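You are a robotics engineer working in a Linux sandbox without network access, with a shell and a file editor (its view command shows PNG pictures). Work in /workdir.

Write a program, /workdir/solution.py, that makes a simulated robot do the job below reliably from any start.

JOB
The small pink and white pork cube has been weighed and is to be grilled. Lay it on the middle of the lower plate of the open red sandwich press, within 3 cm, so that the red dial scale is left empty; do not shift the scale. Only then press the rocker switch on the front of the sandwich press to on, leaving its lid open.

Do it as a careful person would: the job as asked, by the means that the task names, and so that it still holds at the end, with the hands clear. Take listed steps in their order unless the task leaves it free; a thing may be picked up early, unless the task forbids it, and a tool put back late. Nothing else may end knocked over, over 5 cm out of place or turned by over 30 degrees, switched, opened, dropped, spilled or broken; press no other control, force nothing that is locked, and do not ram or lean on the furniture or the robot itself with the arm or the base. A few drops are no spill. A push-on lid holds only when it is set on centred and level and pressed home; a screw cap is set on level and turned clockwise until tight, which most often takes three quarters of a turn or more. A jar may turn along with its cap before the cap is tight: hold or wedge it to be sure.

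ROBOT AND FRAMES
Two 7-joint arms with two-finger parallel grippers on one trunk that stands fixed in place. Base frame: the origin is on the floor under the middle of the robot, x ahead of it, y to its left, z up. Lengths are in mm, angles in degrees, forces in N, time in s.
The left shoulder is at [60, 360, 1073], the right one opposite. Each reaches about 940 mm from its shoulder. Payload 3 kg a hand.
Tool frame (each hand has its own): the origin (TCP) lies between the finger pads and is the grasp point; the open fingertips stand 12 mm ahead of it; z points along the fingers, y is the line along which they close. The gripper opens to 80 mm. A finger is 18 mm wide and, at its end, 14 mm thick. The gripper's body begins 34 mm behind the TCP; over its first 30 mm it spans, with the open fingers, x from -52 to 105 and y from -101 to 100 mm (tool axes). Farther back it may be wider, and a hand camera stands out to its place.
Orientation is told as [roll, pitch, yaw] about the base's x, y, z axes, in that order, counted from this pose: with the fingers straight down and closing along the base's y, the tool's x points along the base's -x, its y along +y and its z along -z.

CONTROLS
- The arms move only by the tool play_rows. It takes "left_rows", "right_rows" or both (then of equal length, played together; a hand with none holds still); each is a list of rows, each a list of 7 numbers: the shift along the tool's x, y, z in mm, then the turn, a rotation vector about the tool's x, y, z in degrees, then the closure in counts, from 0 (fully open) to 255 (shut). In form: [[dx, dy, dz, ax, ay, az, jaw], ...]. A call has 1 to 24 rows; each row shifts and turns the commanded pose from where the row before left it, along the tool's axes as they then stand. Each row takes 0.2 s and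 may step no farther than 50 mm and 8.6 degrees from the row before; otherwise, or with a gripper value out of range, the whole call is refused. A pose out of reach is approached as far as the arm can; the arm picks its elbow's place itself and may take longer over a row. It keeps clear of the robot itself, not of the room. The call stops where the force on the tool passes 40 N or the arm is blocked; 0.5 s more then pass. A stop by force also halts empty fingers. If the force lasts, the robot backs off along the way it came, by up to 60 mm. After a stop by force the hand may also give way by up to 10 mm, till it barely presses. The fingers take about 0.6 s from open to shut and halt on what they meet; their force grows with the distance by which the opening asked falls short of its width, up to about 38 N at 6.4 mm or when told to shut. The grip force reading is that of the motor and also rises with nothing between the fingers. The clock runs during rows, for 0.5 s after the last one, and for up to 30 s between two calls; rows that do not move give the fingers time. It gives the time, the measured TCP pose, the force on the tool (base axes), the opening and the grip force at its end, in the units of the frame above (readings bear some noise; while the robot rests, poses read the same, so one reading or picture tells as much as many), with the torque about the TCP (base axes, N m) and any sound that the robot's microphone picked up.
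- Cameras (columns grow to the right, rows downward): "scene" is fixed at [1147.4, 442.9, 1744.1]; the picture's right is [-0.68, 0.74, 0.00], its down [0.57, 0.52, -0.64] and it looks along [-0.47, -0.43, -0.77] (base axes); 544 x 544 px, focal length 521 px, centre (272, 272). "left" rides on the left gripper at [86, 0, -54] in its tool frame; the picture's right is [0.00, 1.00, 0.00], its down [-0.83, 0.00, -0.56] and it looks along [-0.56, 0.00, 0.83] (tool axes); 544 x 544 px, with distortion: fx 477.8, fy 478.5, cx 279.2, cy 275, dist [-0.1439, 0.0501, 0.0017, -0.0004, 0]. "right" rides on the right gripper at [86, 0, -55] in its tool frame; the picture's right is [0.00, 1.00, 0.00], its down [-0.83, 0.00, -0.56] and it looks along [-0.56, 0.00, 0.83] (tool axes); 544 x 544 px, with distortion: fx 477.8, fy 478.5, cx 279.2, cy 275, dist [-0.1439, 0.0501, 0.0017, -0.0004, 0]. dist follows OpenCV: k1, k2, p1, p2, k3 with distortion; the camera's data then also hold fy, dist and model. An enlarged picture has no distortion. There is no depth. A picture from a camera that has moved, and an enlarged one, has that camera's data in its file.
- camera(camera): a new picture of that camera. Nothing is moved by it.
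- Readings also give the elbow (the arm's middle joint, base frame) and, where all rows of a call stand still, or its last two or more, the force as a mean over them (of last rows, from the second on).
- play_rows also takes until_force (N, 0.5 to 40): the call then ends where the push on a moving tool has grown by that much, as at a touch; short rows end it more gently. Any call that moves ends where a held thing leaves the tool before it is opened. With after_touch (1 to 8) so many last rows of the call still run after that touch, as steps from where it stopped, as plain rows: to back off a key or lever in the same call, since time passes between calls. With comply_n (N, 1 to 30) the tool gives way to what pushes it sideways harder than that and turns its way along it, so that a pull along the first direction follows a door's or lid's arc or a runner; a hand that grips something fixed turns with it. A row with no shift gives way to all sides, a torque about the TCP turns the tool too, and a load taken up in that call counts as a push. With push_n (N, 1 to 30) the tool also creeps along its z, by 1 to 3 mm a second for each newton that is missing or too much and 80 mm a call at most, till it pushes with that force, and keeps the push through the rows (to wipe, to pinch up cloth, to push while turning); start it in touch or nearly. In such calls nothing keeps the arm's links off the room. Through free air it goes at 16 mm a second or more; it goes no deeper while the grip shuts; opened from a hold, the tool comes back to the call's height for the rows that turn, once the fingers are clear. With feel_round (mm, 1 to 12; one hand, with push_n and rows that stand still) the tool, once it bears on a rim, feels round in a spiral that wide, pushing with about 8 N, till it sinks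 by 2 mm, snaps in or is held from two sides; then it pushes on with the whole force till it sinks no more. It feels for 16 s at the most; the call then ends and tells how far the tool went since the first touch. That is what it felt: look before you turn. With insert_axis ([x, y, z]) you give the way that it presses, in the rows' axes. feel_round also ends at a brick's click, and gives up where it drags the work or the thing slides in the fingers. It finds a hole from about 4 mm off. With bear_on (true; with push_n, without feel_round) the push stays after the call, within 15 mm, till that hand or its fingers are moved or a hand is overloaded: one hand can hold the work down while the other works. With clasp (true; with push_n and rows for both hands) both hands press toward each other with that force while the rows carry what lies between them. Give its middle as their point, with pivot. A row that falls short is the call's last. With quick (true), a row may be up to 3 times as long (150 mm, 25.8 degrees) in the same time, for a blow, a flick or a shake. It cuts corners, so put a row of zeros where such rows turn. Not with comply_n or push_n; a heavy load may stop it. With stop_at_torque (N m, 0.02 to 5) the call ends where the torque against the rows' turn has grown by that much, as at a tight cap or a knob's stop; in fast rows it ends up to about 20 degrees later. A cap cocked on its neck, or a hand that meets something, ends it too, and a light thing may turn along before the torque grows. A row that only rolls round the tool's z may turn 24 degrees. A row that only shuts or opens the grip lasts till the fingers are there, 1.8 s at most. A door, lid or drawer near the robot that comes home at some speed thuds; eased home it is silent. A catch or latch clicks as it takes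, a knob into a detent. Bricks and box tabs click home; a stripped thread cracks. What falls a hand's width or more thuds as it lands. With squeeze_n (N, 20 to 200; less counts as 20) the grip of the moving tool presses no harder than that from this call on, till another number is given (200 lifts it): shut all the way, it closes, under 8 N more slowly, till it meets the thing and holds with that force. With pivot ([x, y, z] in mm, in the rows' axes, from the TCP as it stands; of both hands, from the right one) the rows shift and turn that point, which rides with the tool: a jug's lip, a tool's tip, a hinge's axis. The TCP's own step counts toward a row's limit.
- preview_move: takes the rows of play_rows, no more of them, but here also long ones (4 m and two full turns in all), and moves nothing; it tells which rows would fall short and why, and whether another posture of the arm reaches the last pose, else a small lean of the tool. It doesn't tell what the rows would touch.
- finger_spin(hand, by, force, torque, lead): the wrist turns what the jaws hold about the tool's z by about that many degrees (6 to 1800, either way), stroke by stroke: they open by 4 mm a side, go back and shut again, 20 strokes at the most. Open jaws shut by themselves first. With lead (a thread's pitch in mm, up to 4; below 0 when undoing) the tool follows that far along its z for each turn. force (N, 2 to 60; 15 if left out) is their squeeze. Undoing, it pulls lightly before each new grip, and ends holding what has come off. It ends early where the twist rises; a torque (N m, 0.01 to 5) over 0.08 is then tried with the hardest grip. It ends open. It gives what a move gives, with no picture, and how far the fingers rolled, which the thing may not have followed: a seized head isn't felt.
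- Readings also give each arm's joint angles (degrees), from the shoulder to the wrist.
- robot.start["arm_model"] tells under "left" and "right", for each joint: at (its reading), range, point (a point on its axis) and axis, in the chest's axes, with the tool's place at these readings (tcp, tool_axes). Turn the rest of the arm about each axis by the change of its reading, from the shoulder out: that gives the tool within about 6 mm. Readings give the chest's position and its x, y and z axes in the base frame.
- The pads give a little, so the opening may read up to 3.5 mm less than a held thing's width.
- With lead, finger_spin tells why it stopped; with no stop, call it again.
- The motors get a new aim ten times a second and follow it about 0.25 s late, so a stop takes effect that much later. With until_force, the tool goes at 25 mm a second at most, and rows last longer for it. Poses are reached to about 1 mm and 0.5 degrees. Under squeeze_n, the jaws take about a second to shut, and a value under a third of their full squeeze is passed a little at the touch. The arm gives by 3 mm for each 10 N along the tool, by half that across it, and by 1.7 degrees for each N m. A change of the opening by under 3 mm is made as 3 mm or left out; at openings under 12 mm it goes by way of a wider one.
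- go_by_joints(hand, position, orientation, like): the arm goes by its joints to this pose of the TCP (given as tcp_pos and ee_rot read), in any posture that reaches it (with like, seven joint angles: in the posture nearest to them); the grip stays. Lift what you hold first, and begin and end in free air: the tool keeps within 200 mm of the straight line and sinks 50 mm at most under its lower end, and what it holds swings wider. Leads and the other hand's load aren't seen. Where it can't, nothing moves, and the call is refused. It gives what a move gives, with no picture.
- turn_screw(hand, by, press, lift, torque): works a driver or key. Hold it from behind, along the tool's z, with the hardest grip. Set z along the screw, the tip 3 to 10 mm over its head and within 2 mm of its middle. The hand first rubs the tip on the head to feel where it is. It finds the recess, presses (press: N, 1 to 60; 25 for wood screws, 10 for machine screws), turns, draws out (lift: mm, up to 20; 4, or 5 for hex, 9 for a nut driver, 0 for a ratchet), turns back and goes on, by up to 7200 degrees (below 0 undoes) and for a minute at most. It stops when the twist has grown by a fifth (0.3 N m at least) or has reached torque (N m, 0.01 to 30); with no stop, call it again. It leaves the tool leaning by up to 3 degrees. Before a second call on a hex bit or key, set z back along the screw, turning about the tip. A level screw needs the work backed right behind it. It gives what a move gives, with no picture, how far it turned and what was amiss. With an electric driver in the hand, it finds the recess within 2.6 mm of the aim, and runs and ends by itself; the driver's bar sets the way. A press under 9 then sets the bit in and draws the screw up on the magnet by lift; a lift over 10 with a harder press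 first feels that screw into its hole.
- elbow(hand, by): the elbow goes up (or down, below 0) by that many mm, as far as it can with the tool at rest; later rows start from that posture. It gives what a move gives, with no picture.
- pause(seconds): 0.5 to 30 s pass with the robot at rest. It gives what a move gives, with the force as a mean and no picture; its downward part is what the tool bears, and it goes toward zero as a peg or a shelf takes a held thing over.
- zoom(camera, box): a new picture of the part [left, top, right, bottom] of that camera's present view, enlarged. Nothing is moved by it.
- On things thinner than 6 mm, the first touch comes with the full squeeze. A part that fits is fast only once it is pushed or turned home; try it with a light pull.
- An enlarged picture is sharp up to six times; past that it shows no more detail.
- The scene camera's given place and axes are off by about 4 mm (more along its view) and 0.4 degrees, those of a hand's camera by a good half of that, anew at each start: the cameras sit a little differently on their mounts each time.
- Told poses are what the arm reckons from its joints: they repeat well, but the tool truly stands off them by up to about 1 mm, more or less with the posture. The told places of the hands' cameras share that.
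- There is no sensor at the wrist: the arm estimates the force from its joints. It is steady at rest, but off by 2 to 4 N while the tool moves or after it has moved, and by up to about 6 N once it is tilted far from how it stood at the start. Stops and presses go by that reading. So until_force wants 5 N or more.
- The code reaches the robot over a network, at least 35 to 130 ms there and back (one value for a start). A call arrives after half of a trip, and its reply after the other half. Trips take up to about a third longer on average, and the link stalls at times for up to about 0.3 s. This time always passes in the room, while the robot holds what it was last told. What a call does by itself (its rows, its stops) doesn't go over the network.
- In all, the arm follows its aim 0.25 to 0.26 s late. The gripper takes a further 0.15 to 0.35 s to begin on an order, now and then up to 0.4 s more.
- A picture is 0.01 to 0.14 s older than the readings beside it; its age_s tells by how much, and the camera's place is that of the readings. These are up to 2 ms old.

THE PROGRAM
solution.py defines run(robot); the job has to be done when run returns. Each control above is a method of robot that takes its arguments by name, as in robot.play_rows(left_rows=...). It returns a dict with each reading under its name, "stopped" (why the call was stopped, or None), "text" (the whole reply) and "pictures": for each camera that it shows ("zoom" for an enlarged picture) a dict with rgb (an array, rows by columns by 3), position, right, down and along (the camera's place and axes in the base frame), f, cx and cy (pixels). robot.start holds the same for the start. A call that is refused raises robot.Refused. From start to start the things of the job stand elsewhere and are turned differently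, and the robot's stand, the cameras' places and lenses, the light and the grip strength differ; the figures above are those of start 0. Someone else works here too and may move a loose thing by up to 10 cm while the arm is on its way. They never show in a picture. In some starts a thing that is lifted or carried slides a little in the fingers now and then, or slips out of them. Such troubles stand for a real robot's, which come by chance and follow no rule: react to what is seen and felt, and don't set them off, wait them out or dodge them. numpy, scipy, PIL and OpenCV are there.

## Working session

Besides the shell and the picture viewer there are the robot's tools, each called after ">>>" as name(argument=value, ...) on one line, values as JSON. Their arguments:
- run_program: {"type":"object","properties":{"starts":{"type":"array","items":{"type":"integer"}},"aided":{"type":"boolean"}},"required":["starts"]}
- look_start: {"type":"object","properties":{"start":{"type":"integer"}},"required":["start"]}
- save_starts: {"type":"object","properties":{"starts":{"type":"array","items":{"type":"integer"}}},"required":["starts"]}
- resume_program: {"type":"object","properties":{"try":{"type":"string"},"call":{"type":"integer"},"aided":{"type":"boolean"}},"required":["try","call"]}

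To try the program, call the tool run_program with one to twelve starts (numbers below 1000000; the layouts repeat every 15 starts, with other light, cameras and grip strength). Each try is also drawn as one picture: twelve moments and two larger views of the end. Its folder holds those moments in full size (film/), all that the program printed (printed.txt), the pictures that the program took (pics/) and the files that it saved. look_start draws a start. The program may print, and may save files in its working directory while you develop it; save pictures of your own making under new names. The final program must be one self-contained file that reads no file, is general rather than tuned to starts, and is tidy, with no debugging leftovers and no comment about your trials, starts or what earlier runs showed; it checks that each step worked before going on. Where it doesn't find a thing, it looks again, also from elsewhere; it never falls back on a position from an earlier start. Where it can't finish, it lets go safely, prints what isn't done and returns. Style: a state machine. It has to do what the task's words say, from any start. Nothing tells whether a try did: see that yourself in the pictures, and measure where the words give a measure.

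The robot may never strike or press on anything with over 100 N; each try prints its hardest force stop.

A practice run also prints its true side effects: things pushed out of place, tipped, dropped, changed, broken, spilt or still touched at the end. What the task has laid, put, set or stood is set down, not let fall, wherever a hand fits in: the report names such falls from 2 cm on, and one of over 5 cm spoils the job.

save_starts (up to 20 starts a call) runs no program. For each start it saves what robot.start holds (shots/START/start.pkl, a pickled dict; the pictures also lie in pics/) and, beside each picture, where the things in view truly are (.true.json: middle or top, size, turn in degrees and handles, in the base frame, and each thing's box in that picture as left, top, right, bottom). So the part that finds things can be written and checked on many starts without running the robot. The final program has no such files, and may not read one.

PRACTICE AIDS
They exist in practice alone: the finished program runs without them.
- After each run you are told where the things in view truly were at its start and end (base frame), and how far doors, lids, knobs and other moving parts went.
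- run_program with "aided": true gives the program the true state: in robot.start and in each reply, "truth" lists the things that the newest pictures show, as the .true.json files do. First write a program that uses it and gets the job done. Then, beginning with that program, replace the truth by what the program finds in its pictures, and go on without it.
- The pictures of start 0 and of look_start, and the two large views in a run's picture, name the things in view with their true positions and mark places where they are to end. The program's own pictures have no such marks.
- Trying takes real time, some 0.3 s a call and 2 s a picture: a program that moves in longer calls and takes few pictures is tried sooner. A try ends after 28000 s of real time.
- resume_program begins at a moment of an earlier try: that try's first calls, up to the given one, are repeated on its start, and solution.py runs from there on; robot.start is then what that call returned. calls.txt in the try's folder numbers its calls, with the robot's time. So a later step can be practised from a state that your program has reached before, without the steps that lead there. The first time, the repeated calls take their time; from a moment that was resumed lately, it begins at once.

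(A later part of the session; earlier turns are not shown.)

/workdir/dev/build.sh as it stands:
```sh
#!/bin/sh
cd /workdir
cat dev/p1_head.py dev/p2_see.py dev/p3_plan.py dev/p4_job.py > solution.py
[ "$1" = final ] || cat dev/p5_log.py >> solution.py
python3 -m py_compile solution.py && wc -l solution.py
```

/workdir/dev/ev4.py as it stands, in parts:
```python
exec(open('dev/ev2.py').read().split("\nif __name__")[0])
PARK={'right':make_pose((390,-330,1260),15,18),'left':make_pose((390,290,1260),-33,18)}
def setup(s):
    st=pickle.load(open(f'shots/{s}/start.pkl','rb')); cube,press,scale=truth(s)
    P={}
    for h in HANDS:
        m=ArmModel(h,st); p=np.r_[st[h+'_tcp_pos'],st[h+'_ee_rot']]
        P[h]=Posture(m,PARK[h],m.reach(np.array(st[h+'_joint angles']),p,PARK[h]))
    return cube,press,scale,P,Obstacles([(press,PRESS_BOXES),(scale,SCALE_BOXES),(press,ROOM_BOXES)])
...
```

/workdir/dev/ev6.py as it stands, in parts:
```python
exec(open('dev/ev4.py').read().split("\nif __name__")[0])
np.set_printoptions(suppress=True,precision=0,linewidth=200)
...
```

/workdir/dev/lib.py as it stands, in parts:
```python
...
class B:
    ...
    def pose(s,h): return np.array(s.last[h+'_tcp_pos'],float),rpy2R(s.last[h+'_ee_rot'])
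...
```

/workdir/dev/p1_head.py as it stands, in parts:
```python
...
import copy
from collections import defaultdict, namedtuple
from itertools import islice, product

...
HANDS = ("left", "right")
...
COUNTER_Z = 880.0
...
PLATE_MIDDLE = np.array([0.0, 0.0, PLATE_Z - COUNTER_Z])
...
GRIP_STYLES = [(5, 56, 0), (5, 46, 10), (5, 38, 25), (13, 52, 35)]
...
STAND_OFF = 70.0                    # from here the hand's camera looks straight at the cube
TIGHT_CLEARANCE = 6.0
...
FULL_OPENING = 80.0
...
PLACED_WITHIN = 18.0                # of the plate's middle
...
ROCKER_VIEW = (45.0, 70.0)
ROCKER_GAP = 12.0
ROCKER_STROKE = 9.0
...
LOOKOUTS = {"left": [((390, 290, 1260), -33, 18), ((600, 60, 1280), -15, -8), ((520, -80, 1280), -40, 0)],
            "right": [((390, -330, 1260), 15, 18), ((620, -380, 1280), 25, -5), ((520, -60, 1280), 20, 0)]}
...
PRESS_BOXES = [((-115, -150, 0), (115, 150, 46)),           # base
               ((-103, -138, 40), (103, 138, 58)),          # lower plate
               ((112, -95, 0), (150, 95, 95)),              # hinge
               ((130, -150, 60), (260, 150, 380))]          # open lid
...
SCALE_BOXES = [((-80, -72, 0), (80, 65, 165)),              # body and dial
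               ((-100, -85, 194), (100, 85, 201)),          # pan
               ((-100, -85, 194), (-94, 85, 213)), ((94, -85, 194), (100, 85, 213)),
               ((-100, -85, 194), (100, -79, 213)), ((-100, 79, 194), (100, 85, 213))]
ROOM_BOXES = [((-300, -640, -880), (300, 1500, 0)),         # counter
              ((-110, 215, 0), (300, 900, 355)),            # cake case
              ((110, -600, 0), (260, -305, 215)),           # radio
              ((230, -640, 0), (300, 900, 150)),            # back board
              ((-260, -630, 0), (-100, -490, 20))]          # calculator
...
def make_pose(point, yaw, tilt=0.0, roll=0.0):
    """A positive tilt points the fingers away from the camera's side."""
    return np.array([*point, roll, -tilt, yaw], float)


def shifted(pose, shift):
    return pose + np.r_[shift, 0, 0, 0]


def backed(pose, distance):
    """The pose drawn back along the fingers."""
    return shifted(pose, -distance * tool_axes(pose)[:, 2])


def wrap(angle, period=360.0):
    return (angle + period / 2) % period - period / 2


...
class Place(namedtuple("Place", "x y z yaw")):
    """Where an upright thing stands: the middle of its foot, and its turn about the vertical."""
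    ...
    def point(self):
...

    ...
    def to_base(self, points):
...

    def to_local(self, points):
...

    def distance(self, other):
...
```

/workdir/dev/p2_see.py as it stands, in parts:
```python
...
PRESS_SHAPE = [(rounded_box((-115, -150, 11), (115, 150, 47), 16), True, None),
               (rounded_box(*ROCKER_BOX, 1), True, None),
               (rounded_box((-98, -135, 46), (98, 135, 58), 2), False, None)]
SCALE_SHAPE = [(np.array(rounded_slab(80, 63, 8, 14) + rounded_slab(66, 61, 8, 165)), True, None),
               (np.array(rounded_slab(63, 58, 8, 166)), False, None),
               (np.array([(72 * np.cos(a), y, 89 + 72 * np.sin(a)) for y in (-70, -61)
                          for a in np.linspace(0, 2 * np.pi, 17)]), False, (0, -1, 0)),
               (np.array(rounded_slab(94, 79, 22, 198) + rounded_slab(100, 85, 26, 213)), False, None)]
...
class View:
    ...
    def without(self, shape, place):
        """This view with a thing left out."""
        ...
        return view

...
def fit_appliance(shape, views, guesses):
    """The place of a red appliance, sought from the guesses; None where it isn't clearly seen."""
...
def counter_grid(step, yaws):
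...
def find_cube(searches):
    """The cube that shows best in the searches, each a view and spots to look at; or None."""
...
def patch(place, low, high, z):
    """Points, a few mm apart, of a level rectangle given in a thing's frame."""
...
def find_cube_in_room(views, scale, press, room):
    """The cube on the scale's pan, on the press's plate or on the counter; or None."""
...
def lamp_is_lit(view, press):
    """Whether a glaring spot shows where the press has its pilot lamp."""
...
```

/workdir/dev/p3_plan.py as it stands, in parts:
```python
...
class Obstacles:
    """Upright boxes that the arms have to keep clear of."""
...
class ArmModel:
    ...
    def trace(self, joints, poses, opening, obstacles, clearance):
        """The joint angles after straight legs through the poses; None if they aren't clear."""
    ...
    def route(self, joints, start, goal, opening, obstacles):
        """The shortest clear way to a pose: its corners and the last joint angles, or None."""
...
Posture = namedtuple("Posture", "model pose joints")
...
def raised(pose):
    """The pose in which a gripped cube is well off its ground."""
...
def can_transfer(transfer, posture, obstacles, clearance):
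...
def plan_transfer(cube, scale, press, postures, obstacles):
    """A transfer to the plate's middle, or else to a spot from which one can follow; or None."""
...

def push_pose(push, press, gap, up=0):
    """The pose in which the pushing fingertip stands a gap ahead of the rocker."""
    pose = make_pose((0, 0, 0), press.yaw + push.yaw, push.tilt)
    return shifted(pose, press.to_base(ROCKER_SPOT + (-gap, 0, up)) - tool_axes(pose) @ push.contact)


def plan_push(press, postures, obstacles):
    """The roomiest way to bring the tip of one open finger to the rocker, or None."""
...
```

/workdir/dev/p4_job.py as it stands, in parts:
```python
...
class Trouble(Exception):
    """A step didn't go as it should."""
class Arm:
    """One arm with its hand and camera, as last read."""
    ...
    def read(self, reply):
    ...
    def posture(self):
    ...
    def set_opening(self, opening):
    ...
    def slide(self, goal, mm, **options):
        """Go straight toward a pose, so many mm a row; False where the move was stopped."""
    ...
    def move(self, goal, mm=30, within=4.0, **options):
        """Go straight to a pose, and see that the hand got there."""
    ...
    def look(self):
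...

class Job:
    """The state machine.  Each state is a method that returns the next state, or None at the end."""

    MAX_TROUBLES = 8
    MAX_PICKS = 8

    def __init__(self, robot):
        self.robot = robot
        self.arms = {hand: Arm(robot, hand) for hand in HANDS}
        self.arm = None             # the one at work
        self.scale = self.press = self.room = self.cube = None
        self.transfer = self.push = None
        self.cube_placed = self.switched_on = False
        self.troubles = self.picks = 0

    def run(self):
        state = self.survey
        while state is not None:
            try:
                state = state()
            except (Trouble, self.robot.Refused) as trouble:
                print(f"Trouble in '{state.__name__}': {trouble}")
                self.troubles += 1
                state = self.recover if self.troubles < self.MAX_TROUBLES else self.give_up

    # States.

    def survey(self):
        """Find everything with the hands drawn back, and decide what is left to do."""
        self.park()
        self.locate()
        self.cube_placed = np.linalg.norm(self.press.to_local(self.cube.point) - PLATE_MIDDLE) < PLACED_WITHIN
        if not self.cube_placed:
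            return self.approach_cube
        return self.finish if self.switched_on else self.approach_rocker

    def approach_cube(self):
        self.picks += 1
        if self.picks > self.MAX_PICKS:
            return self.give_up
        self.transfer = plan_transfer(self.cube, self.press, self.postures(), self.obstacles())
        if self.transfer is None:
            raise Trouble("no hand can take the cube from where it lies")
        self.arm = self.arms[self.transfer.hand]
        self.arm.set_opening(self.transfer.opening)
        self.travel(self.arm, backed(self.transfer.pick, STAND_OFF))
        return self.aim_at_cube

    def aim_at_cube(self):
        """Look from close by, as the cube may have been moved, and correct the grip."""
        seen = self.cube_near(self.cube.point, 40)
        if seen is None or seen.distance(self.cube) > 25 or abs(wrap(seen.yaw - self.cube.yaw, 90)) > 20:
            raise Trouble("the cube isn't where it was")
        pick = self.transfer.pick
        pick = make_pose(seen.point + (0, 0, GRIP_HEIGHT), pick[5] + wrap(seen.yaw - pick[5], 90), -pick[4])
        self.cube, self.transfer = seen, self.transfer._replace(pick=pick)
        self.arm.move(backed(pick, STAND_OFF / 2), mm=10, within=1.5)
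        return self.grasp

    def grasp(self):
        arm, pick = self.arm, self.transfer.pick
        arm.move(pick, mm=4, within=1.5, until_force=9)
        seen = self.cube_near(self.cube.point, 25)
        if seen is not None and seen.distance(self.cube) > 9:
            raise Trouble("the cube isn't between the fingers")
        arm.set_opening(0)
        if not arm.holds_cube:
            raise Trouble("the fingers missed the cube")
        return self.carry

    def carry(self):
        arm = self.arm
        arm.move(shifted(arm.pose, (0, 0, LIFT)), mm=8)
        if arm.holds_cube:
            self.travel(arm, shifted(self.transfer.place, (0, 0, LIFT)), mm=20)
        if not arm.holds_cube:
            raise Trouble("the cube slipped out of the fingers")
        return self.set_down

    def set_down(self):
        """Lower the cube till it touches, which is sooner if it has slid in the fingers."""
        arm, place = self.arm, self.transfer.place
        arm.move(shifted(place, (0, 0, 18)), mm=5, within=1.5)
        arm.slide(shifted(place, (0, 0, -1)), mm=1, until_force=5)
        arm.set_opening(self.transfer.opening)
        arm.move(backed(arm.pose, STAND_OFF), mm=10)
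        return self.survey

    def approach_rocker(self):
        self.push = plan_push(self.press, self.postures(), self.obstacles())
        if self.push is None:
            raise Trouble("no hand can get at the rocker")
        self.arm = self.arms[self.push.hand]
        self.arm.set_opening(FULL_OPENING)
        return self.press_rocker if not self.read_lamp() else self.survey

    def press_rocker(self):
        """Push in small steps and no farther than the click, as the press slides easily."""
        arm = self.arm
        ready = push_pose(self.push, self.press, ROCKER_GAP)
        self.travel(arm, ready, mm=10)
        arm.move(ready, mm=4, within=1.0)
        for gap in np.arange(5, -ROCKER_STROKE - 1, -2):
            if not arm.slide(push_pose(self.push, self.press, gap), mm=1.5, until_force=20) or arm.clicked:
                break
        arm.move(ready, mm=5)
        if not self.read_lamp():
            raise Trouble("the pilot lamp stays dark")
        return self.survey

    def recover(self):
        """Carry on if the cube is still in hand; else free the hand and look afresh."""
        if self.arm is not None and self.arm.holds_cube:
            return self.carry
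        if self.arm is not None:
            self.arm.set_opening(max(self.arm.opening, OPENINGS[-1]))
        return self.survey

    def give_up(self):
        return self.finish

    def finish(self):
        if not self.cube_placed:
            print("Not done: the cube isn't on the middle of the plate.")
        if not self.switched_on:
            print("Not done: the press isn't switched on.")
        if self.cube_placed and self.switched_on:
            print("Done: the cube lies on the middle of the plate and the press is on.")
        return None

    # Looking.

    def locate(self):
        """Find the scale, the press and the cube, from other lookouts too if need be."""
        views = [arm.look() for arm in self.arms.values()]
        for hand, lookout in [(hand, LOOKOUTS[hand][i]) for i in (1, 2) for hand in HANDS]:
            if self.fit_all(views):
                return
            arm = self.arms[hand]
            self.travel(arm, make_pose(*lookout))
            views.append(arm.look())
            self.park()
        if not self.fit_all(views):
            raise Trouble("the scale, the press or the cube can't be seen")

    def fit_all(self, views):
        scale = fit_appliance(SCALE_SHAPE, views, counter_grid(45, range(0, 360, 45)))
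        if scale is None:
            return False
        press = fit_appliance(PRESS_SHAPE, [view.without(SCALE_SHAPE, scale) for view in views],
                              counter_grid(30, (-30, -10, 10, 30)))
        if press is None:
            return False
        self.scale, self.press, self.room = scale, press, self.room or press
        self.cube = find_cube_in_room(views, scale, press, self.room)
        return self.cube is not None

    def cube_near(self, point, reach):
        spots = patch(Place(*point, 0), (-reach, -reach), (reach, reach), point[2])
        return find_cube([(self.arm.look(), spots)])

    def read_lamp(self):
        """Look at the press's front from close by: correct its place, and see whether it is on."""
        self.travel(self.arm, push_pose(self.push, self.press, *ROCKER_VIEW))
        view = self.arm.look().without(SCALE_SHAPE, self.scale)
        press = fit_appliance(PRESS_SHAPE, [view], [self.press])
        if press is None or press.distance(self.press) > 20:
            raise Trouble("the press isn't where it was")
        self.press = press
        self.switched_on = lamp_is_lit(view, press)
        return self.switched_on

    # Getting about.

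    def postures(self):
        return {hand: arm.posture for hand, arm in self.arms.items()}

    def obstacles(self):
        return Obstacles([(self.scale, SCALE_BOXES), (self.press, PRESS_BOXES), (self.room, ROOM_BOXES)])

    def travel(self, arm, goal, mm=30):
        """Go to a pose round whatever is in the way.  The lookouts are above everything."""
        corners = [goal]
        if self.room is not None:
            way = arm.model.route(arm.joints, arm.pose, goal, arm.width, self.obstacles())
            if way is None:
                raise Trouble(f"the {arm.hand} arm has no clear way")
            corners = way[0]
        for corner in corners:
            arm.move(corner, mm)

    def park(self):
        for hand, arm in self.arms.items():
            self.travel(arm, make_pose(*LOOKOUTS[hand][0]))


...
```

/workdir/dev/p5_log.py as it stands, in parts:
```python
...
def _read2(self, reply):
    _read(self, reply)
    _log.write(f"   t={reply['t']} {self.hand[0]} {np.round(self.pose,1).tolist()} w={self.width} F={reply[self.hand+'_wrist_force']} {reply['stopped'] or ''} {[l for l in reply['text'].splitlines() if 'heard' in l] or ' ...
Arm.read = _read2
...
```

```bash
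cd /workdir; python3 - <<'EOF'
s=open('dev/p3_plan.py').read()
a=s.index("def push_pose(")
s=s[:a]+'''def over_easy_ground(points, scale, press, room):
    """Where a cube that lay below the points could be taken up: on the pan, the plate or open counter.

    No hand fits into the gap between the two appliances.
    """
    by_scale, by_press = np.abs(scale.to_local(points)[:, :2]), press.to_local(points)[:, :2]
    open_counter = (by_press[:, 0] < -140) & (room.to_local(points)[:, 0] > -225) & (by_scale > (120, 105)).any(axis=1)
    return open_counter | (by_scale < (95, 80)).all(axis=1) | (np.abs(by_press) < (95, 115)).all(axis=1)


def carrying_corners(posture, goal, scale, press, room, obstacles):
    """Corners for a way to the goal that keeps the cube low and over easy ground; none if straight is best."""
    start = posture.pose

    def cost(spot):
        return sum(np.linalg.norm((b - a)[:2]) * (9 - 8 * over_easy_ground(np.linspace(a, b, 80), scale, press, room).mean())
                   for a, b in ((start[:3], spot), (spot, goal[:3])))

    spots = press.to_base(list(product(range(-215, -150, 20), range(-260, 1, 20), [0])))
    for spot in sorted(spots, key=cost)[:10]:
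        if cost(spot) > cost(start[:3]) - 20:
            break
        high = np.r_[spot[:2], max(start[2], goal[2]), goal[3:]]
        for low in np.linspace(np.r_[spot[:2], goal[2:]], high, 4):
            if posture.model.trace(posture.joints, [start, high, low, goal], 30, obstacles, 14) is not None:
                return [high, low]
    return []


'''+s[a:]
open('dev/p3_plan.py','w').write(s)

s=open('dev/p4_job.py').read()
a=s.index("class Job:")
s=s[:a]+'''class Job:
    """The state machine.  Each state is a method that returns the next state, or None at the end."""

    MAX_TROUBLES = 12
    MAX_SAME_TROUBLE = 4
    MAX_APPROACHES = 14

    def __init__(self, robot):
        self.robot = robot
        self.arms = {hand: Arm(robot, hand) for hand in HANDS}
        self.arm = self.arms["left"]        # the one at work
        self.scale = self.press = self.room = self.cube = None
        self.transfer = self.push = None
        self.cube_placed = self.switched_on = False
        self.approaches = 0

    def run(self):
        state, troubles = self.survey, Counter()
        while state is not None:
            try:
                state = state()
            except (Trouble, self.robot.Refused) as trouble:
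                print(f"Trouble in '{state.__name__}': {trouble}.")
                troubles[str(trouble)] += 1
                hopeless = (sum(troubles.values()) >= self.MAX_TROUBLES
                            or troubles[str(trouble)] >= self.MAX_SAME_TROUBLE)
                state = self.give_up if hopeless else self.recover

    # The states.

    def survey(self):
        """Find everything with the hands drawn back, and decide what is left to do."""
        self.park(HANDS)
        self.cube_placed = False
        self.locate()
        self.cube_placed = np.linalg.norm(self.press.to_local(self.cube.point) - PLATE_MIDDLE) < PLACED_WITHIN
        if not self.cube_placed:
            return self.approach_cube
        return self.finish if self.switched_on else self.approach_rocker

    def approach_cube(self):
        self.approaches += 1
        if self.approaches > self.MAX_APPROACHES:
            return self.give_up
        self.transfer = plan_transfer(self.cube, self.scale, self.press, self.postures(), self.obstacles())
        if self.transfer is None:
            raise Trouble("no hand can take the cube from where it lies")
        self.work_with(self.transfer.hand, self.transfer.opening)
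        self.travel(self.arm, backed(self.transfer.pick, STAND_OFF))
        return self.aim_at_cube

    def aim_at_cube(self):
        """Look from close by, as the cube may have been moved, and correct the grip or plan anew."""
        planned, seen = self.cube, self.cube_near(self.cube.point, 60)
        if seen is None:
            raise Trouble("the cube isn't where it was")
        shift, turn = seen.point - planned.point, wrap(seen.yaw - planned.yaw, 90)
        self.cube = seen
        self.transfer = self.transfer._replace(pick=self.transfer.pick + np.r_[shift, 0, 0, turn])
        if (np.linalg.norm(shift) > 25 or abs(turn) > 20
                or not can_transfer(self.transfer, self.arm.posture, self.obstacles(), TIGHT_CLEARANCE - 3)):
            return self.approach_cube
        return self.grasp

    def grasp(self):
        arm, pick = self.arm, self.transfer.pick
        arm.move(backed(pick, STAND_OFF), mm=10)
        arm.move(backed(pick, STAND_OFF * 0.6), mm=10, within=1.5)
        arm.move(pick, mm=4, within=1.5, until_force=9)
        seen = self.cube_near(self.cube.point, 25)
        if seen is not None and seen.distance(self.cube) > 9:
            raise Trouble("the cube isn't between the fingers")
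        arm.set_opening(0)
        if not arm.holds_cube:
            raise Trouble("the fingers missed the cube")
        arm.move(raised(pick), mm=8)
        return self.carry

    def carry(self):
        arm, goal = self.arm, raised(self.transfer.place)
        corners = carrying_corners(arm.posture, goal, self.scale, self.press, self.room, self.obstacles())
        for corner in corners:
            arm.move(corner, mm=20)
        if corners:
            arm.move(goal, mm=20)
        self.travel(arm, goal, mm=20)
        if not arm.holds_cube:
            raise Trouble("the cube isn't in the fingers any more")
        return self.set_down

    def set_down(self):
        self.lay_down(self.transfer.place)
        return self.survey

    def approach_rocker(self):
        self.push = plan_push(self.press, self.postures(), self.obstacles())
        if self.push is None:
            raise Trouble("no hand can get at the rocker")
        self.work_with(self.push.hand, FULL_OPENING)
        self.inspect_front()
        return self.survey if self.switched_on else self.press_rocker

    def press_rocker(self):
        """Push in small steps and no farther than the click, as the press slides easily."""
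        arm, ready = self.arm, push_pose(self.push, self.press, ROCKER_GAP)
        self.travel(arm, ready, mm=5, until_force=15)
        arm.move(ready, mm=4, within=1.0)
        for gap in np.arange(5, -ROCKER_STROKE - 1, -2):
            if not arm.slide(push_pose(self.push, self.press, gap), mm=1.5, until_force=20) or arm.clicked:
                break
        arm.move(ready, mm=5)
        self.inspect_front()
        if not self.switched_on:
            raise Trouble("the pilot lamp stays dark")
        return self.survey

    def recover(self):
        """Carry on if the cube is still in hand; else free the hand and look afresh."""
        if self.arm.holds_cube:
            return self.carry
        self.arm.set_opening(max(self.arm.opening, GRIP_STYLES[1][1]))
        return self.survey

    def give_up(self):
        """Put the cube back if it is in hand, and draw the hands away."""
        if self.arm.holds_cube:
            with suppress(Trouble, self.robot.Refused):
                self.travel(self.arm, raised(self.transfer.pick), mm=20)
                self.lay_down(self.transfer.pick)
        with suppress(Trouble, self.robot.Refused):
            if self.arm.holds_cube:
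                self.lay_down(np.r_[self.arm.pose[:2], COUNTER_Z + 20, self.arm.pose[3:]], feel_from=self.arm.pose)
            self.park(HANDS)
        return self.finish

    def finish(self):
        if self.cube_placed and self.switched_on:
            print("Done: the cube lies on the middle of the plate and the press is on.")
        if not self.cube_placed:
            print("Not done: the cube isn't seen on the middle of the plate.")
        if not self.switched_on:
            print("Not done: the press isn't switched on.")
        return None

    # Looking.

    def locate(self):
        """Find the scale, the press and the cube, from the other lookouts too if need be."""
        views = [arm.look() for arm in self.arms.values()]
        spare = [(hand, LOOKOUTS[hand][i]) for i in (1, 2) for hand in HANDS]
        while not self.fit_all(views):
            if not spare:
                raise Trouble("the scale, the press or the cube can't be seen")
            hand, lookout = spare.pop(0)
            self.travel(self.arms[hand], make_pose(*lookout))
            views.append(self.arms[hand].look())
            self.park([hand])

    def fit_all(self, views):
        scale = fit_appliance(SCALE_SHAPE, views, counter_grid(45, range(0, 360, 45)))
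        if scale is None:
            return False
        press = fit_appliance(PRESS_SHAPE, [view.without(SCALE_SHAPE, scale) for view in views],
                              counter_grid(30, (-30, -10, 10, 30)))
        if press is None:
            return False
        self.scale, self.press, self.room = scale, press, self.room or press
        self.cube = find_cube_in_room(views, scale, press, self.room)
        return self.cube is not None

    def cube_near(self, point, reach):
        spots = patch(Place(*point, 0), (-reach, -reach), (reach, reach), point[2])
        return find_cube([(self.arm.look(), spots)])

    def inspect_front(self):
        """Look at the press's front from close by: correct its place, and see whether it is on."""
        self.travel(self.arm, push_pose(self.push, self.press, *ROCKER_VIEW))
        view = self.arm.look().without(SCALE_SHAPE, self.scale)
        press = fit_appliance(PRESS_SHAPE, [view], [self.press])
        if press is None or press.distance(self.press) > 20:
            raise Trouble("the press isn't where it was")
        self.press, self.switched_on = press, lamp_is_lit(view, press)

    # Moving.

    def postures(self):
        return {hand: arm.posture for hand, arm in self.arms.items()}

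    def obstacles(self):
        return Obstacles([(self.scale, SCALE_BOXES), (self.press, PRESS_BOXES), (self.room, ROOM_BOXES)])

    def travel(self, arm, goal, mm=30, **options):
        """Go to a pose, round whatever is in the way.  The lookouts lie above it all."""
        corners = [goal]
        if self.room is not None:
            way = arm.model.route(arm.joints, arm.pose, goal, arm.width, self.obstacles())
            if way is None:
                raise Trouble(f"the {arm.hand} arm has no clear way")
            corners = way[0]
        for corner in corners:
            arm.move(corner, mm, **options)

    def park(self, hands):
        for hand in hands:
            self.travel(self.arms[hand], make_pose(*LOOKOUTS[hand][0]))

    def work_with(self, hand, opening):
        self.park(set(HANDS) - {hand})
        self.arm = self.arms[hand]
        self.arm.set_opening(opening)

    def lay_down(self, pose, feel_from=None):
        """Lower the cube till it touches, which is sooner if it has slid in the fingers, and let go."""
        arm = self.arm
        arm.move(shifted(pose, (0, 0, 18)) if feel_from is None else feel_from, mm=5, within=1.5)
        arm.slide(shifted(pose, (0, 0, -1)), mm=1, until_force=6)
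        arm.set_opening(GRIP_STYLES[0][1])
        arm.move(backed(arm.pose, STAND_OFF), mm=10)


def run(robot):
    Job(robot).run()
'''
open('dev/p4_job.py','w').write(s)
s=open('dev/p1_head.py').read()
s=s.replace("from collections import defaultdict, namedtuple\n","from collections import Counter, defaultdict, namedtuple\nfrom contextlib import suppress\n")
open('dev/p1_head.py','w').write(s)
s=open('dev/p5_log.py').read()
s=s.replace("w={self.width} F=","q={np.round(self.joints).astype(int).tolist()} w={self.width} F=")
open('dev/p5_log.py','w').write(s)
EOF
dev/build.sh
cat > dev/ev8.py <<'EOF'
exec(open('dev/ev4.py').read().split("\nif __name__")[0])
np.set_printoptions(suppress=True,precision=0,linewidth=200)
ims=[]
for s in range(15):
    cube,press,scale,P,obs=setup(s)
    T=plan_transfer(cube,scale,press,P,obs); po=P[T.hand]; m=po.model
    j=m.route(po.joints,po.pose,raised(T.pick),56,obs)[1]
    t0=time.time(); C=carrying_corners(Posture(m,raised(T.pick),j),raised(T.place),scale,press,press,obs)
    print(s,round(time.time()-t0,1),T.hand,[c[:3] for c in C])
    im=np.zeros((330,330,3),np.uint8)
    f=lambda p:(int((350-p[1])*.45),int((1100-p[0])*.55))
    f=lambda p:(int((330-p[1])*.5),int((1120-p[0])*.5))
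    for pl,(hx,hy),col in ((scale,(100,85),(128,128,128)),(scale,(80,65),(0,0,255)),(press,(115,150),(0,0,255)),(press,(300,700),(255,0,0))):
        cv2.polylines(im,[np.array([f(pl.to_base((a*hx,b*hy,0))) for a,b in ((1,1),(1,-1),(-1,-1),(-1,1))])],True,col)
    cv2.polylines(im,[np.array([f(p) for p in [T.pick,raised(T.pick),*C,raised(T.place),T.place]])],False,(0,255,0))
    cv2.putText(im,str(s),(5,20),0,.6,(255,255,255)); ims.append(im)
cv2.imwrite('dev/v.png',np.vstack([np.hstack(ims[i:i+5]) for i in (0,5,10)]))
EOF
python3 dev/ev8.py
```

```text
1018 solution.py
0 0.0 right [array([ 674.,  -80., 1141.]), array([674., -80., 998.])]
1 0.0 left [array([ 734.,  100., 1141.]), array([734., 100., 998.])]
2 0.1 left [array([ 664.,  170., 1138.]), array([664., 170., 995.])]
3 0.1 left [array([ 734.,  120., 1138.]), array([734., 120., 995.])]
4 0.1 left [array([ 694.,  130., 1135.]), array([694., 130., 992.])]
5 0.1 left [array([ 624.,   10., 1141.]), array([624.,  10., 998.])]
6 0.1 left []
7 0.0 right []
8 0.3 right []
9 0.1 left [array([ 684.,  150., 1142.]), array([684., 150., 999.])]
10 0.1 left []
11 0.1 left [array([ 684.,   80., 1142.]), array([684.,  80., 999.])]
12 0.1 left []
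13 0.0 left []
14 0.0 left []
```

View /workdir/dev/v.png

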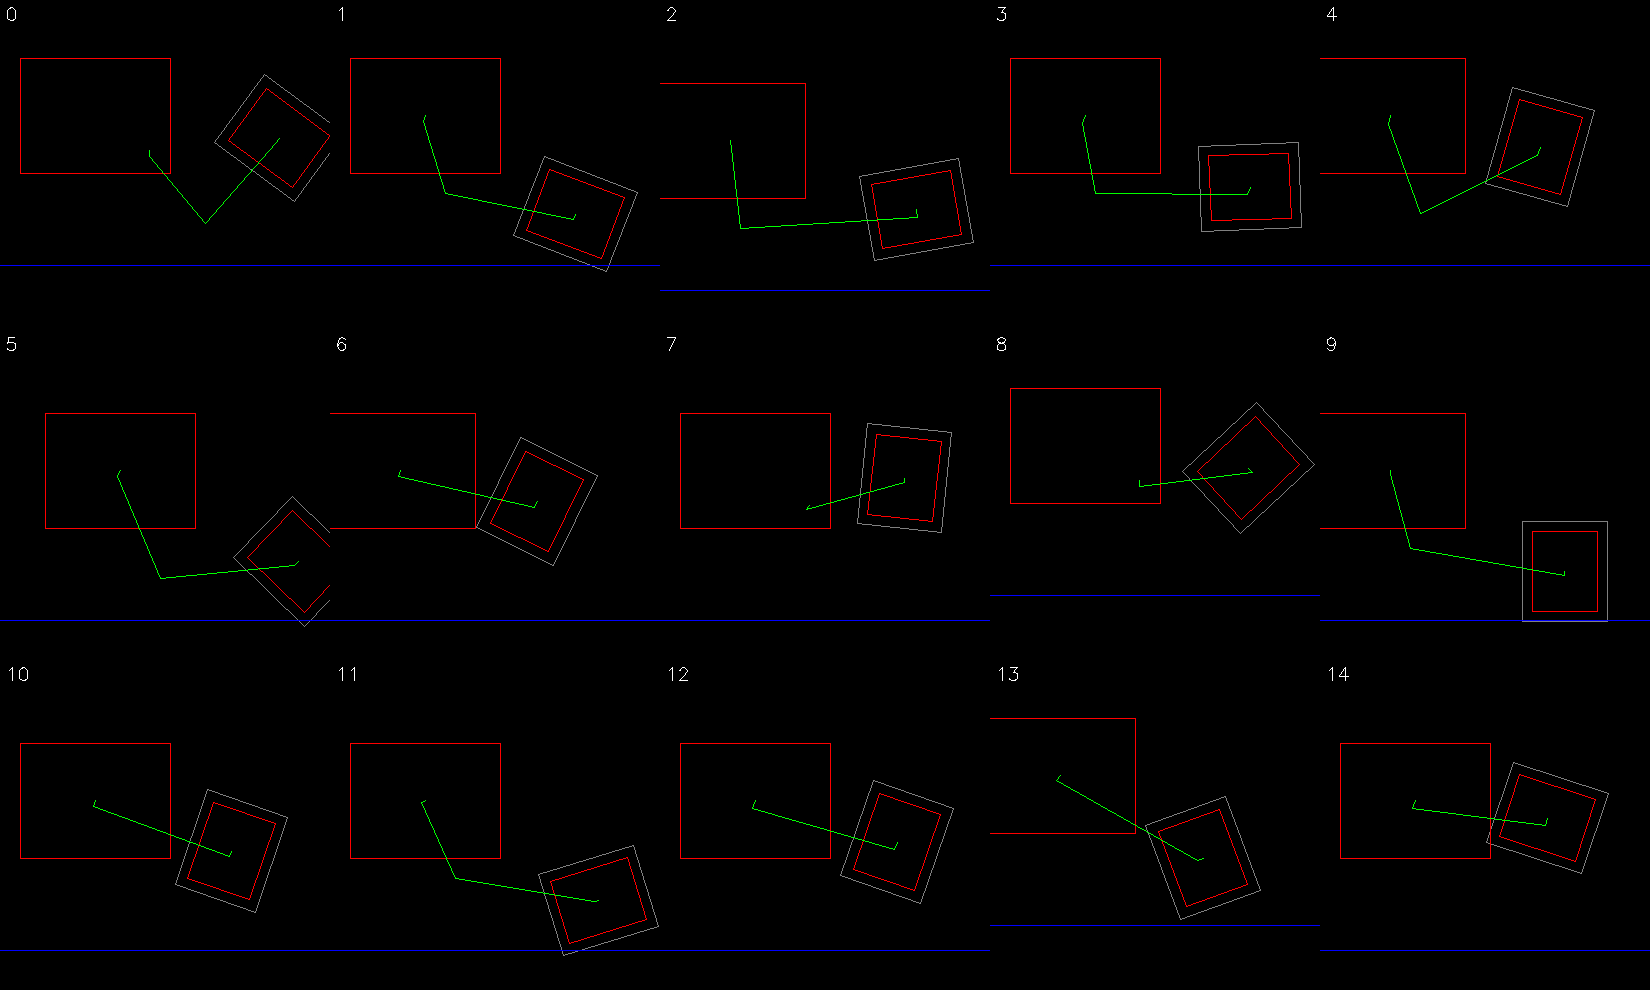

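>>> run_program(starts=[105,106,107,108,109,110,111,112])

```text
start 105: the program ran to its end; ended at 166 s after 76 calls; force stops 0; side effects: none; picture: runs/009_start105/film.png
truly, at the start (base frame, mm): pork cube middle [844.0, -229.0, 1093.0], turned -36.0 degrees; second sandwich press plate top [889.0, 140.0, 938.0], turned -90.0 degrees; sandwich press switch middle [769.0, 30.0, 908.0], turned to -7.0 degrees (shut -7.0, open 7.0); dial scale middle [846.0, -231.0, 962.0], turned 54.0 degrees; scale pan middle [844.0, -229.0, 1080.0], slid to 0.2 (shut -3.0, open 24.0); right cake case door middle [838.0, 520.0, 1060.0], slid to 0.0 (shut 0.0, open 240.0); calculator middle [710.0, -420.0, 890.0], turned -80.0 degrees; steamed cake middle [955.0, 450.0, 1070.0], turned -90.0 degrees; sandwich press middle [906.0, 140.0, 914.0], turned -90.0 degrees
truly, at the end (base frame, mm): pork cube middle [891.0, 143.0, 950.0], turned 75.0 degrees; second sandwich press plate top [889.0, 140.0, 938.0], turned -90.0 degrees; sandwich press switch middle [769.0, 30.0, 907.0], turned to 7.0 degrees (shut -7.0, open 7.0); dial scale middle [846.0, -231.0, 962.0], turned 54.0 degrees
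truly, parts that move: sandwich press switch turns from -7 (shut) to 7 (open) degrees: -7 at the start, -7 to 7 on the way, 7 at the end; scale pan slides from -3 (shut) to 24 (open) mm: 0.2 at the start, 0 to 0.3 on the way, 0 at the end; right cake case door slides from 0 (shut) to 240 (open) mm: 0 at the start, 0 to 0 on the way, 0 at the end; radio volume knob turns from 0 (shut) to 270 (open) degrees: 0 at the start, 0 to 0 on the way, 0 at the end; radio tuning knob turns from 0 (shut) to 270 (open) degrees: 0 at the start, 0 to 0 on the way, 0 at the end; battery drawer slides from 0 (shut) to 370 (open) mm: 0 at the start, 0 to 0 on the way, 0 at the end; sandwich press plate turns from 0 (shut) to 100 (open) degrees: 100 at the start, 100 to 100 on the way, 100 at the end; game drawer slides from 0 (shut) to 370 (open) mm: 0 at the start, 0 to 0 on the way, 0 at the end
Trouble in 'carry': the left arm was stopped: stopped in row 8 (left hand): the held thing left the tool; the commanded pose is now the measured one.
Trouble in 'carry': the cube isn't in the fingers any more.
Done: the cube lies on the middle of the plate and the press is on.

start 106: the program ran to its end; ended at 82 s after 40 calls; force stops 0; side effects: none; picture: runs/009_start106/film.png
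truly, at the start (base frame, mm): pork cube middle [692.0, -161.0, 1093.0], turned -21.0 degrees; second sandwich press plate top [889.0, 140.0, 938.0], turned -90.0 degrees; sandwich press switch middle [769.0, 30.0, 908.0], turned to -7.0 degrees (shut -7.0, open 7.0); dial scale middle [694.0, -162.0, 962.0], turned 69.0 degrees; scale pan middle [692.0, -161.0, 1080.0], slid to 0.2 (shut -3.0, open 24.0); right cake case door middle [838.0, 520.0, 1060.0], slid to 0.0 (shut 0.0, open 240.0); calculator middle [710.0, -420.0, 890.0], turned -80.0 degrees
truly, at the end (base frame, mm): pork cube middle [890.0, 138.0, 950.0], turned -15.0 degrees; second sandwich press plate top [889.0, 140.0, 938.0], turned -90.0 degrees; sandwich press switch middle [769.0, 30.0, 907.0], turned to 7.0 degrees (shut -7.0, open 7.0); dial scale middle [694.0, -162.0, 962.0], turned 69.0 degrees; scale pan middle [692.0, -161.0, 1081.0], slid to 0.0 (shut -3.0, open 24.0)
truly, parts that move: sandwich press switch turns from -7 (shut) to 7 (open) degrees: -7 at the start, -7 to 7 on the way, 7 at the end; scale pan slides from -3 (shut) to 24 (open) mm: 0.2 at the start, 0 to 0.2 on the way, 0 at the end; right cake case door slides from 0 (shut) to 240 (open) mm: 0 at the start, 0 to 0 on the way, 0 at the end; radio volume knob turns from 0 (shut) to 270 (open) degrees: 0 at the start, 0 to 0 on the way, 0 at the end; radio tuning knob turns from 0 (shut) to 270 (open) degrees: 0 at the start, 0 to 0 on the way, 0 at the end; battery drawer slides from 0 (shut) to 370 (open) mm: 0 at the start, 0 to 0 on the way, 0 at the end; game drawer slides from 0 (shut) to 370 (open) mm: 0 at the start, 0 to 0 on the way, 0 at the end; sandwich press plate turns from 0 (shut) to 100 (open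) degrees: 100 at the start, 100 to 100 on the way, 100 at the end
Done: the cube lies on the middle of the plate and the press is on.

start 107: the program ran to its end; ended at 83 s after 43 calls; force stops 0; side effects: none; picture: runs/009_start107/film.png
truly, at the start (base frame, mm): pork cube middle [701.0, -183.0, 1093.0], turned -170.0 degrees; second sandwich press plate top [839.0, 190.0, 938.0], turned -90.0 degrees; sandwich press switch middle [719.0, 80.0, 908.0], turned to -7.0 degrees (shut -7.0, open 7.0); dial scale middle [699.0, -183.0, 962.0], turned -80.0 degrees; scale pan middle [701.0, -183.0, 1080.0], slid to 0.2 (shut -3.0, open 24.0)
truly, at the end (base frame, mm): pork cube middle [841.0, 187.0, 950.0], turned -172.0 degrees; second sandwich press plate top [839.0, 190.0, 938.0], turned -90.0 degrees; sandwich press switch middle [719.0, 80.0, 907.0], turned to 7.0 degrees (shut -7.0, open 7.0); dial scale middle [699.0, -183.0, 962.0], turned -80.0 degrees; scale pan middle [701.0, -183.0, 1081.0], slid to 0.0 (shut -3.0, open 24.0)
truly, parts that move: sandwich press switch turns from -7 (shut) to 7 (open) degrees: -7 at the start, -7 to 7 on the way, 7 at the end; scale pan slides from -3 (shut) to 24 (open) mm: 0.2 at the start, 0 to 0.3 on the way, 0 at the end; radio volume knob turns from 0 (shut) to 270 (open) degrees: 0 at the start, 0 to 0 on the way, 0 at the end; radio tuning knob turns from 0 (shut) to 270 (open) degrees: 0 at the start, 0 to 0 on the way, 0 at the end; battery drawer slides from 0 (shut) to 370 (open) mm: 0 at the start, 0 to 0 on the way, 0 at the end; sandwich press plate turns from 0 (shut) to 100 (open) degrees: 100 at the start, 100 to 100 on the way, 100 at the end; game drawer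 slides from 0 (shut) to 370 (open) mm: 0 at the start, 0 to 0 on the way, 0 at the end; receipt drawer slides from 0 (shut) to 370 (open) mm: 0 at the start, 0 to 0 on the way, 0 at the end
Done: the cube lies on the middle of the plate and the press is on.

start 108: the program ran to its end; ended at 154 s after 69 calls; force stops 0; side effects: none; picture: runs/009_start108/film.png
truly, at the start (base frame, mm): pork cube middle [746.0, -190.0, 1093.0], turned -178.0 degrees; second sandwich press plate top [889.0, 140.0, 938.0], turned -90.0 degrees; sandwich press switch middle [769.0, 30.0, 908.0], turned to -7.0 degrees (shut -7.0, open 7.0); dial scale middle [743.0, -190.0, 962.0], turned -88.0 degrees; scale pan middle [746.0, -190.0, 1080.0], slid to 0.2 (shut -3.0, open 24.0)
truly, at the end (base frame, mm): pork cube middle [889.0, 140.0, 950.0], turned -105.0 degrees; second sandwich press plate top [889.0, 140.0, 938.0], turned -90.0 degrees; sandwich press switch middle [769.0, 30.0, 907.0], turned to 7.0 degrees (shut -7.0, open 7.0); dial scale middle [743.0, -190.0, 962.0], turned -88.0 degrees; scale pan middle [746.0, -190.0, 1081.0], slid to 0.0 (shut -3.0, open 24.0)
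truly, parts that move: sandwich press switch turns from -7 (shut) to 7 (open) degrees: -7 at the start, -7 to 7 on the way, 7 at the end; scale pan slides from -3 (shut) to 24 (open) mm: 0.2 at the start, 0 to 0.2 on the way, 0 at the end; radio volume knob turns from 0 (shut) to 270 (open) degrees: 0 at the start, 0 to 0 on the way, 0 at the end; radio tuning knob turns from 0 (shut) to 270 (open) degrees: 0 at the start, 0 to 0 on the way, 0 at the end; battery drawer slides from 0 (shut) to 370 (open) mm: 0 at the start, 0 to 0 on the way, 0 at the end; sandwich press plate turns from 0 (shut) to 100 (open) degrees: 100 at the start, 100 to 100 on the way, 100 at the end; game drawer slides from 0 (shut) to 370 (open) mm: 0 at the start, 0 to 0 on the way, 0 at the end; receipt drawer slides from 0 (shut) to 370 (open) mm: 0 at the start, 0 to 0 on the way, 0 at the end
Done: the cube lies on the middle of the plate and the press is on.

start 109: the program ran to its end; ended at 79 s after 38 calls; force stops 0; side effects: none; picture: runs/009_start109/film.png
truly, at the start (base frame, mm): pork cube middle [826.0, -110.0, 1093.0], turned -106.0 degrees; second sandwich press plate top [889.0, 190.0, 938.0], turned -90.0 degrees; sandwich press switch middle [769.0, 80.0, 908.0], turned to -7.0 degrees (shut -7.0, open 7.0); dial scale middle [825.0, -112.0, 962.0], turned -16.0 degrees; scale pan middle [826.0, -110.0, 1080.0], slid to 0.2 (shut -3.0, open 24.0)
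truly, at the end (base frame, mm): pork cube middle [894.0, 191.0, 950.0], turned -81.0 degrees; second sandwich press plate top [889.0, 190.0, 938.0], turned -90.0 degrees; sandwich press switch middle [769.0, 80.0, 907.0], turned to 7.0 degrees (shut -7.0, open 7.0); dial scale middle [825.0, -112.0, 962.0], turned -16.0 degrees
truly, parts that move: sandwich press switch turns from -7 (shut) to 7 (open) degrees: -7 at the start, -7 to 7 on the way, 7 at the end; scale pan slides from -3 (shut) to 24 (open) mm: 0.2 at the start, 0 to 0.2 on the way, 0 at the end; sandwich press plate turns from 0 (shut) to 100 (open) degrees: 100 at the start, 100 to 100 on the way, 100 at the end; radio volume knob turns from 0 (shut) to 270 (open) degrees: 0 at the start, 0 to 0 on the way, 0 at the end; radio tuning knob turns from 0 (shut) to 270 (open) degrees: 0 at the start, 0 to 0 on the way, 0 at the end; game drawer slides from 0 (shut) to 370 (open) mm: 0 at the start, 0 to 0 on the way, 0 at the end; battery drawer slides from 0 (shut) to 370 (open) mm: 0 at the start, 0 to 0 on the way, 0 at the end; receipt drawer slides from 0 (shut) to 370 (open) mm: 0 at the start, 0 to 0 on the way, 0 at the end
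Done: the cube lies on the middle of the plate and the press is on.

start 110: the program ran to its end; ended at 83 s after 40 calls; force stops 0; side effects: none; picture: runs/009_start110/film.png
truly, at the start (base frame, mm): pork cube middle [657.0, -267.0, 1093.0], turned -44.0 degrees; second sandwich press plate top [839.0, 90.0, 938.0], turned -90.0 degrees; sandwich press switch middle [719.0, -20.0, 908.0], turned to -7.0 degrees (shut -7.0, open 7.0); dial scale middle [659.0, -269.0, 962.0], turned 46.0 degrees; scale pan middle [657.0, -267.0, 1080.0], slid to 0.2 (shut -3.0, open 24.0); right cake case door middle [788.0, 470.0, 1060.0], slid to 0.0 (shut 0.0, open 240.0); calculator middle [660.0, -470.0, 890.0], turned -80.0 degrees
truly, at the end (base frame, mm): pork cube middle [838.0, 89.0, 950.0], turned -19.0 degrees; second sandwich press plate top [839.0, 90.0, 938.0], turned -90.0 degrees; sandwich press switch middle [719.0, -20.0, 907.0], turned to 7.0 degrees (shut -7.0, open 7.0); dial scale middle [659.0, -269.0, 962.0], turned 46.0 degrees; scale pan middle [657.0, -267.0, 1081.0], slid to 0.0 (shut -3.0, open 24.0)
truly, parts that move: sandwich press switch turns from -7 (shut) to 7 (open) degrees: -7 at the start, -7 to 7 on the way, 7 at the end; scale pan slides from -3 (shut) to 24 (open) mm: 0.2 at the start, 0 to 0.2 on the way, 0 at the end; right cake case door slides from 0 (shut) to 240 (open) mm: 0 at the start, 0 to 0 on the way, 0 at the end; radio volume knob turns from 0 (shut) to 270 (open) degrees: 0 at the start, 0 to 0 on the way, 0 at the end; radio tuning knob turns from 0 (shut) to 270 (open) degrees: 0 at the start, 0 to 0 on the way, 0 at the end; battery drawer slides from 0 (shut) to 370 (open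) mm: 0 at the start, 0 to 0 on the way, 0 at the end; sandwich press plate turns from 0 (shut) to 100 (open) degrees: 100 at the start, 100 to 100 on the way, 100 at the end; game drawer slides from 0 (shut) to 370 (open) mm: 0 at the start, 0 to 0 on the way, 0 at the end
Done: the cube lies on the middle of the plate and the press is on.

start 111: the program ran to its end; ended at 81 s after 42 calls; force stops 0; side effects: none; picture: runs/009_start111/film.png
truly, at the start (base frame, mm): pork cube middle [777.0, -84.0, 1093.0], turned 64.0 degrees; second sandwich press plate top [839.0, 190.0, 938.0], turned -90.0 degrees; sandwich press switch middle [719.0, 80.0, 908.0], turned to -7.0 degrees (shut -7.0, open 7.0); dial scale middle [778.0, -82.0, 962.0], turned 154.0 degrees; scale pan middle [777.0, -84.0, 1080.0], slid to 0.2 (shut -3.0, open 24.0)
truly, at the end (base frame, mm): pork cube middle [838.0, 190.0, 950.0], turned 97.0 degrees; second sandwich press plate top [839.0, 190.0, 938.0], turned -90.0 degrees; sandwich press switch middle [719.0, 80.0, 907.0], turned to 7.0 degrees (shut -7.0, open 7.0); dial scale middle [778.0, -82.0, 962.0], turned 154.0 degrees
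truly, parts that move: sandwich press switch turns from -7 (shut) to 7 (open) degrees: -7 at the start, -7 to 7 on the way, 7 at the end; scale pan slides from -3 (shut) to 24 (open) mm: 0.2 at the start, 0 to 0.2 on the way, 0 at the end; sandwich press plate turns from 0 (shut) to 100 (open) degrees: 100 at the start, 100 to 100 on the way, 100 at the end; radio volume knob turns from 0 (shut) to 270 (open) degrees: 0 at the start, 0 to 0 on the way, 0 at the end; radio tuning knob turns from 0 (shut) to 270 (open) degrees: 0 at the start, 0 to 0 on the way, 0 at the end; game drawer slides from 0 (shut) to 370 (open) mm: 0 at the start, 0 to 0 on the way, 0 at the end; battery drawer slides from 0 (shut) to 370 (open) mm: 0 at the start, 0 to 0 on the way, 0 at the end; receipt drawer slides from 0 (shut) to 370 (open) mm: 0 at the start, 0 to 0 on the way, 0 at the end
Done: the cube lies on the middle of the plate and the press is on.

start 112: the program ran to its end; ended at 193 s after 98 calls; force stops 0; side effects: none; picture: runs/009_start112/film.png
truly, at the start (base frame, mm): pork cube middle [824.0, -159.0, 1093.0], turned -96.0 degrees; second sandwich press plate top [839.0, 140.0, 938.0], turned -90.0 degrees; sandwich press switch middle [719.0, 30.0, 908.0], turned to -7.0 degrees (shut -7.0, open 7.0); dial scale middle [824.0, -162.0, 962.0], turned -6.0 degrees; scale pan middle [824.0, -159.0, 1080.0], slid to 0.2 (shut -3.0, open 24.0); calculator middle [660.0, -420.0, 890.0], turned -80.0 degrees
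truly, at the end (base frame, mm): pork cube middle [836.0, 139.0, 950.0], turned -106.0 degrees; second sandwich press plate top [839.0, 140.0, 938.0], turned -90.0 degrees; sandwich press switch middle [719.0, 30.0, 907.0], turned to 7.0 degrees (shut -7.0, open 7.0); dial scale middle [824.0, -162.0, 962.0], turned -6.0 degrees
truly, parts that move: sandwich press switch turns from -7 (shut) to 7 (open) degrees: -7 at the start, -7 to 7 on the way, 7 at the end; scale pan slides from -3 (shut) to 24 (open) mm: 0.2 at the start, 0 to 0.2 on the way, 0 at the end; radio volume knob turns from 0 (shut) to 270 (open) degrees: 0 at the start, 0 to 0 on the way, 0 at the end; radio tuning knob turns from 0 (shut) to 270 (open) degrees: 0 at the start, 0 to 0 on the way, 0 at the end; sandwich press plate turns from 0 (shut) to 100 (open) degrees: 100 at the start, 100 to 100 on the way, 100 at the end; battery drawer slides from 0 (shut) to 370 (open) mm: 0 at the start, 0 to 0 on the way, 0 at the end; game drawer slides from 0 (shut) to 370 (open) mm: 0 at the start, 0 to 0 on the way, 0 at the end; right cake case door slides from 0 (shut) to 240 (open) mm: 0 at the start, 0 to 0 on the way, 0 at the end
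Trouble in 'press_rocker': the pilot lamp stays dark.
Trouble in 'press_rocker': the pilot lamp stays dark.
Done: the cube lies on the middle of the plate and the press is on.
```

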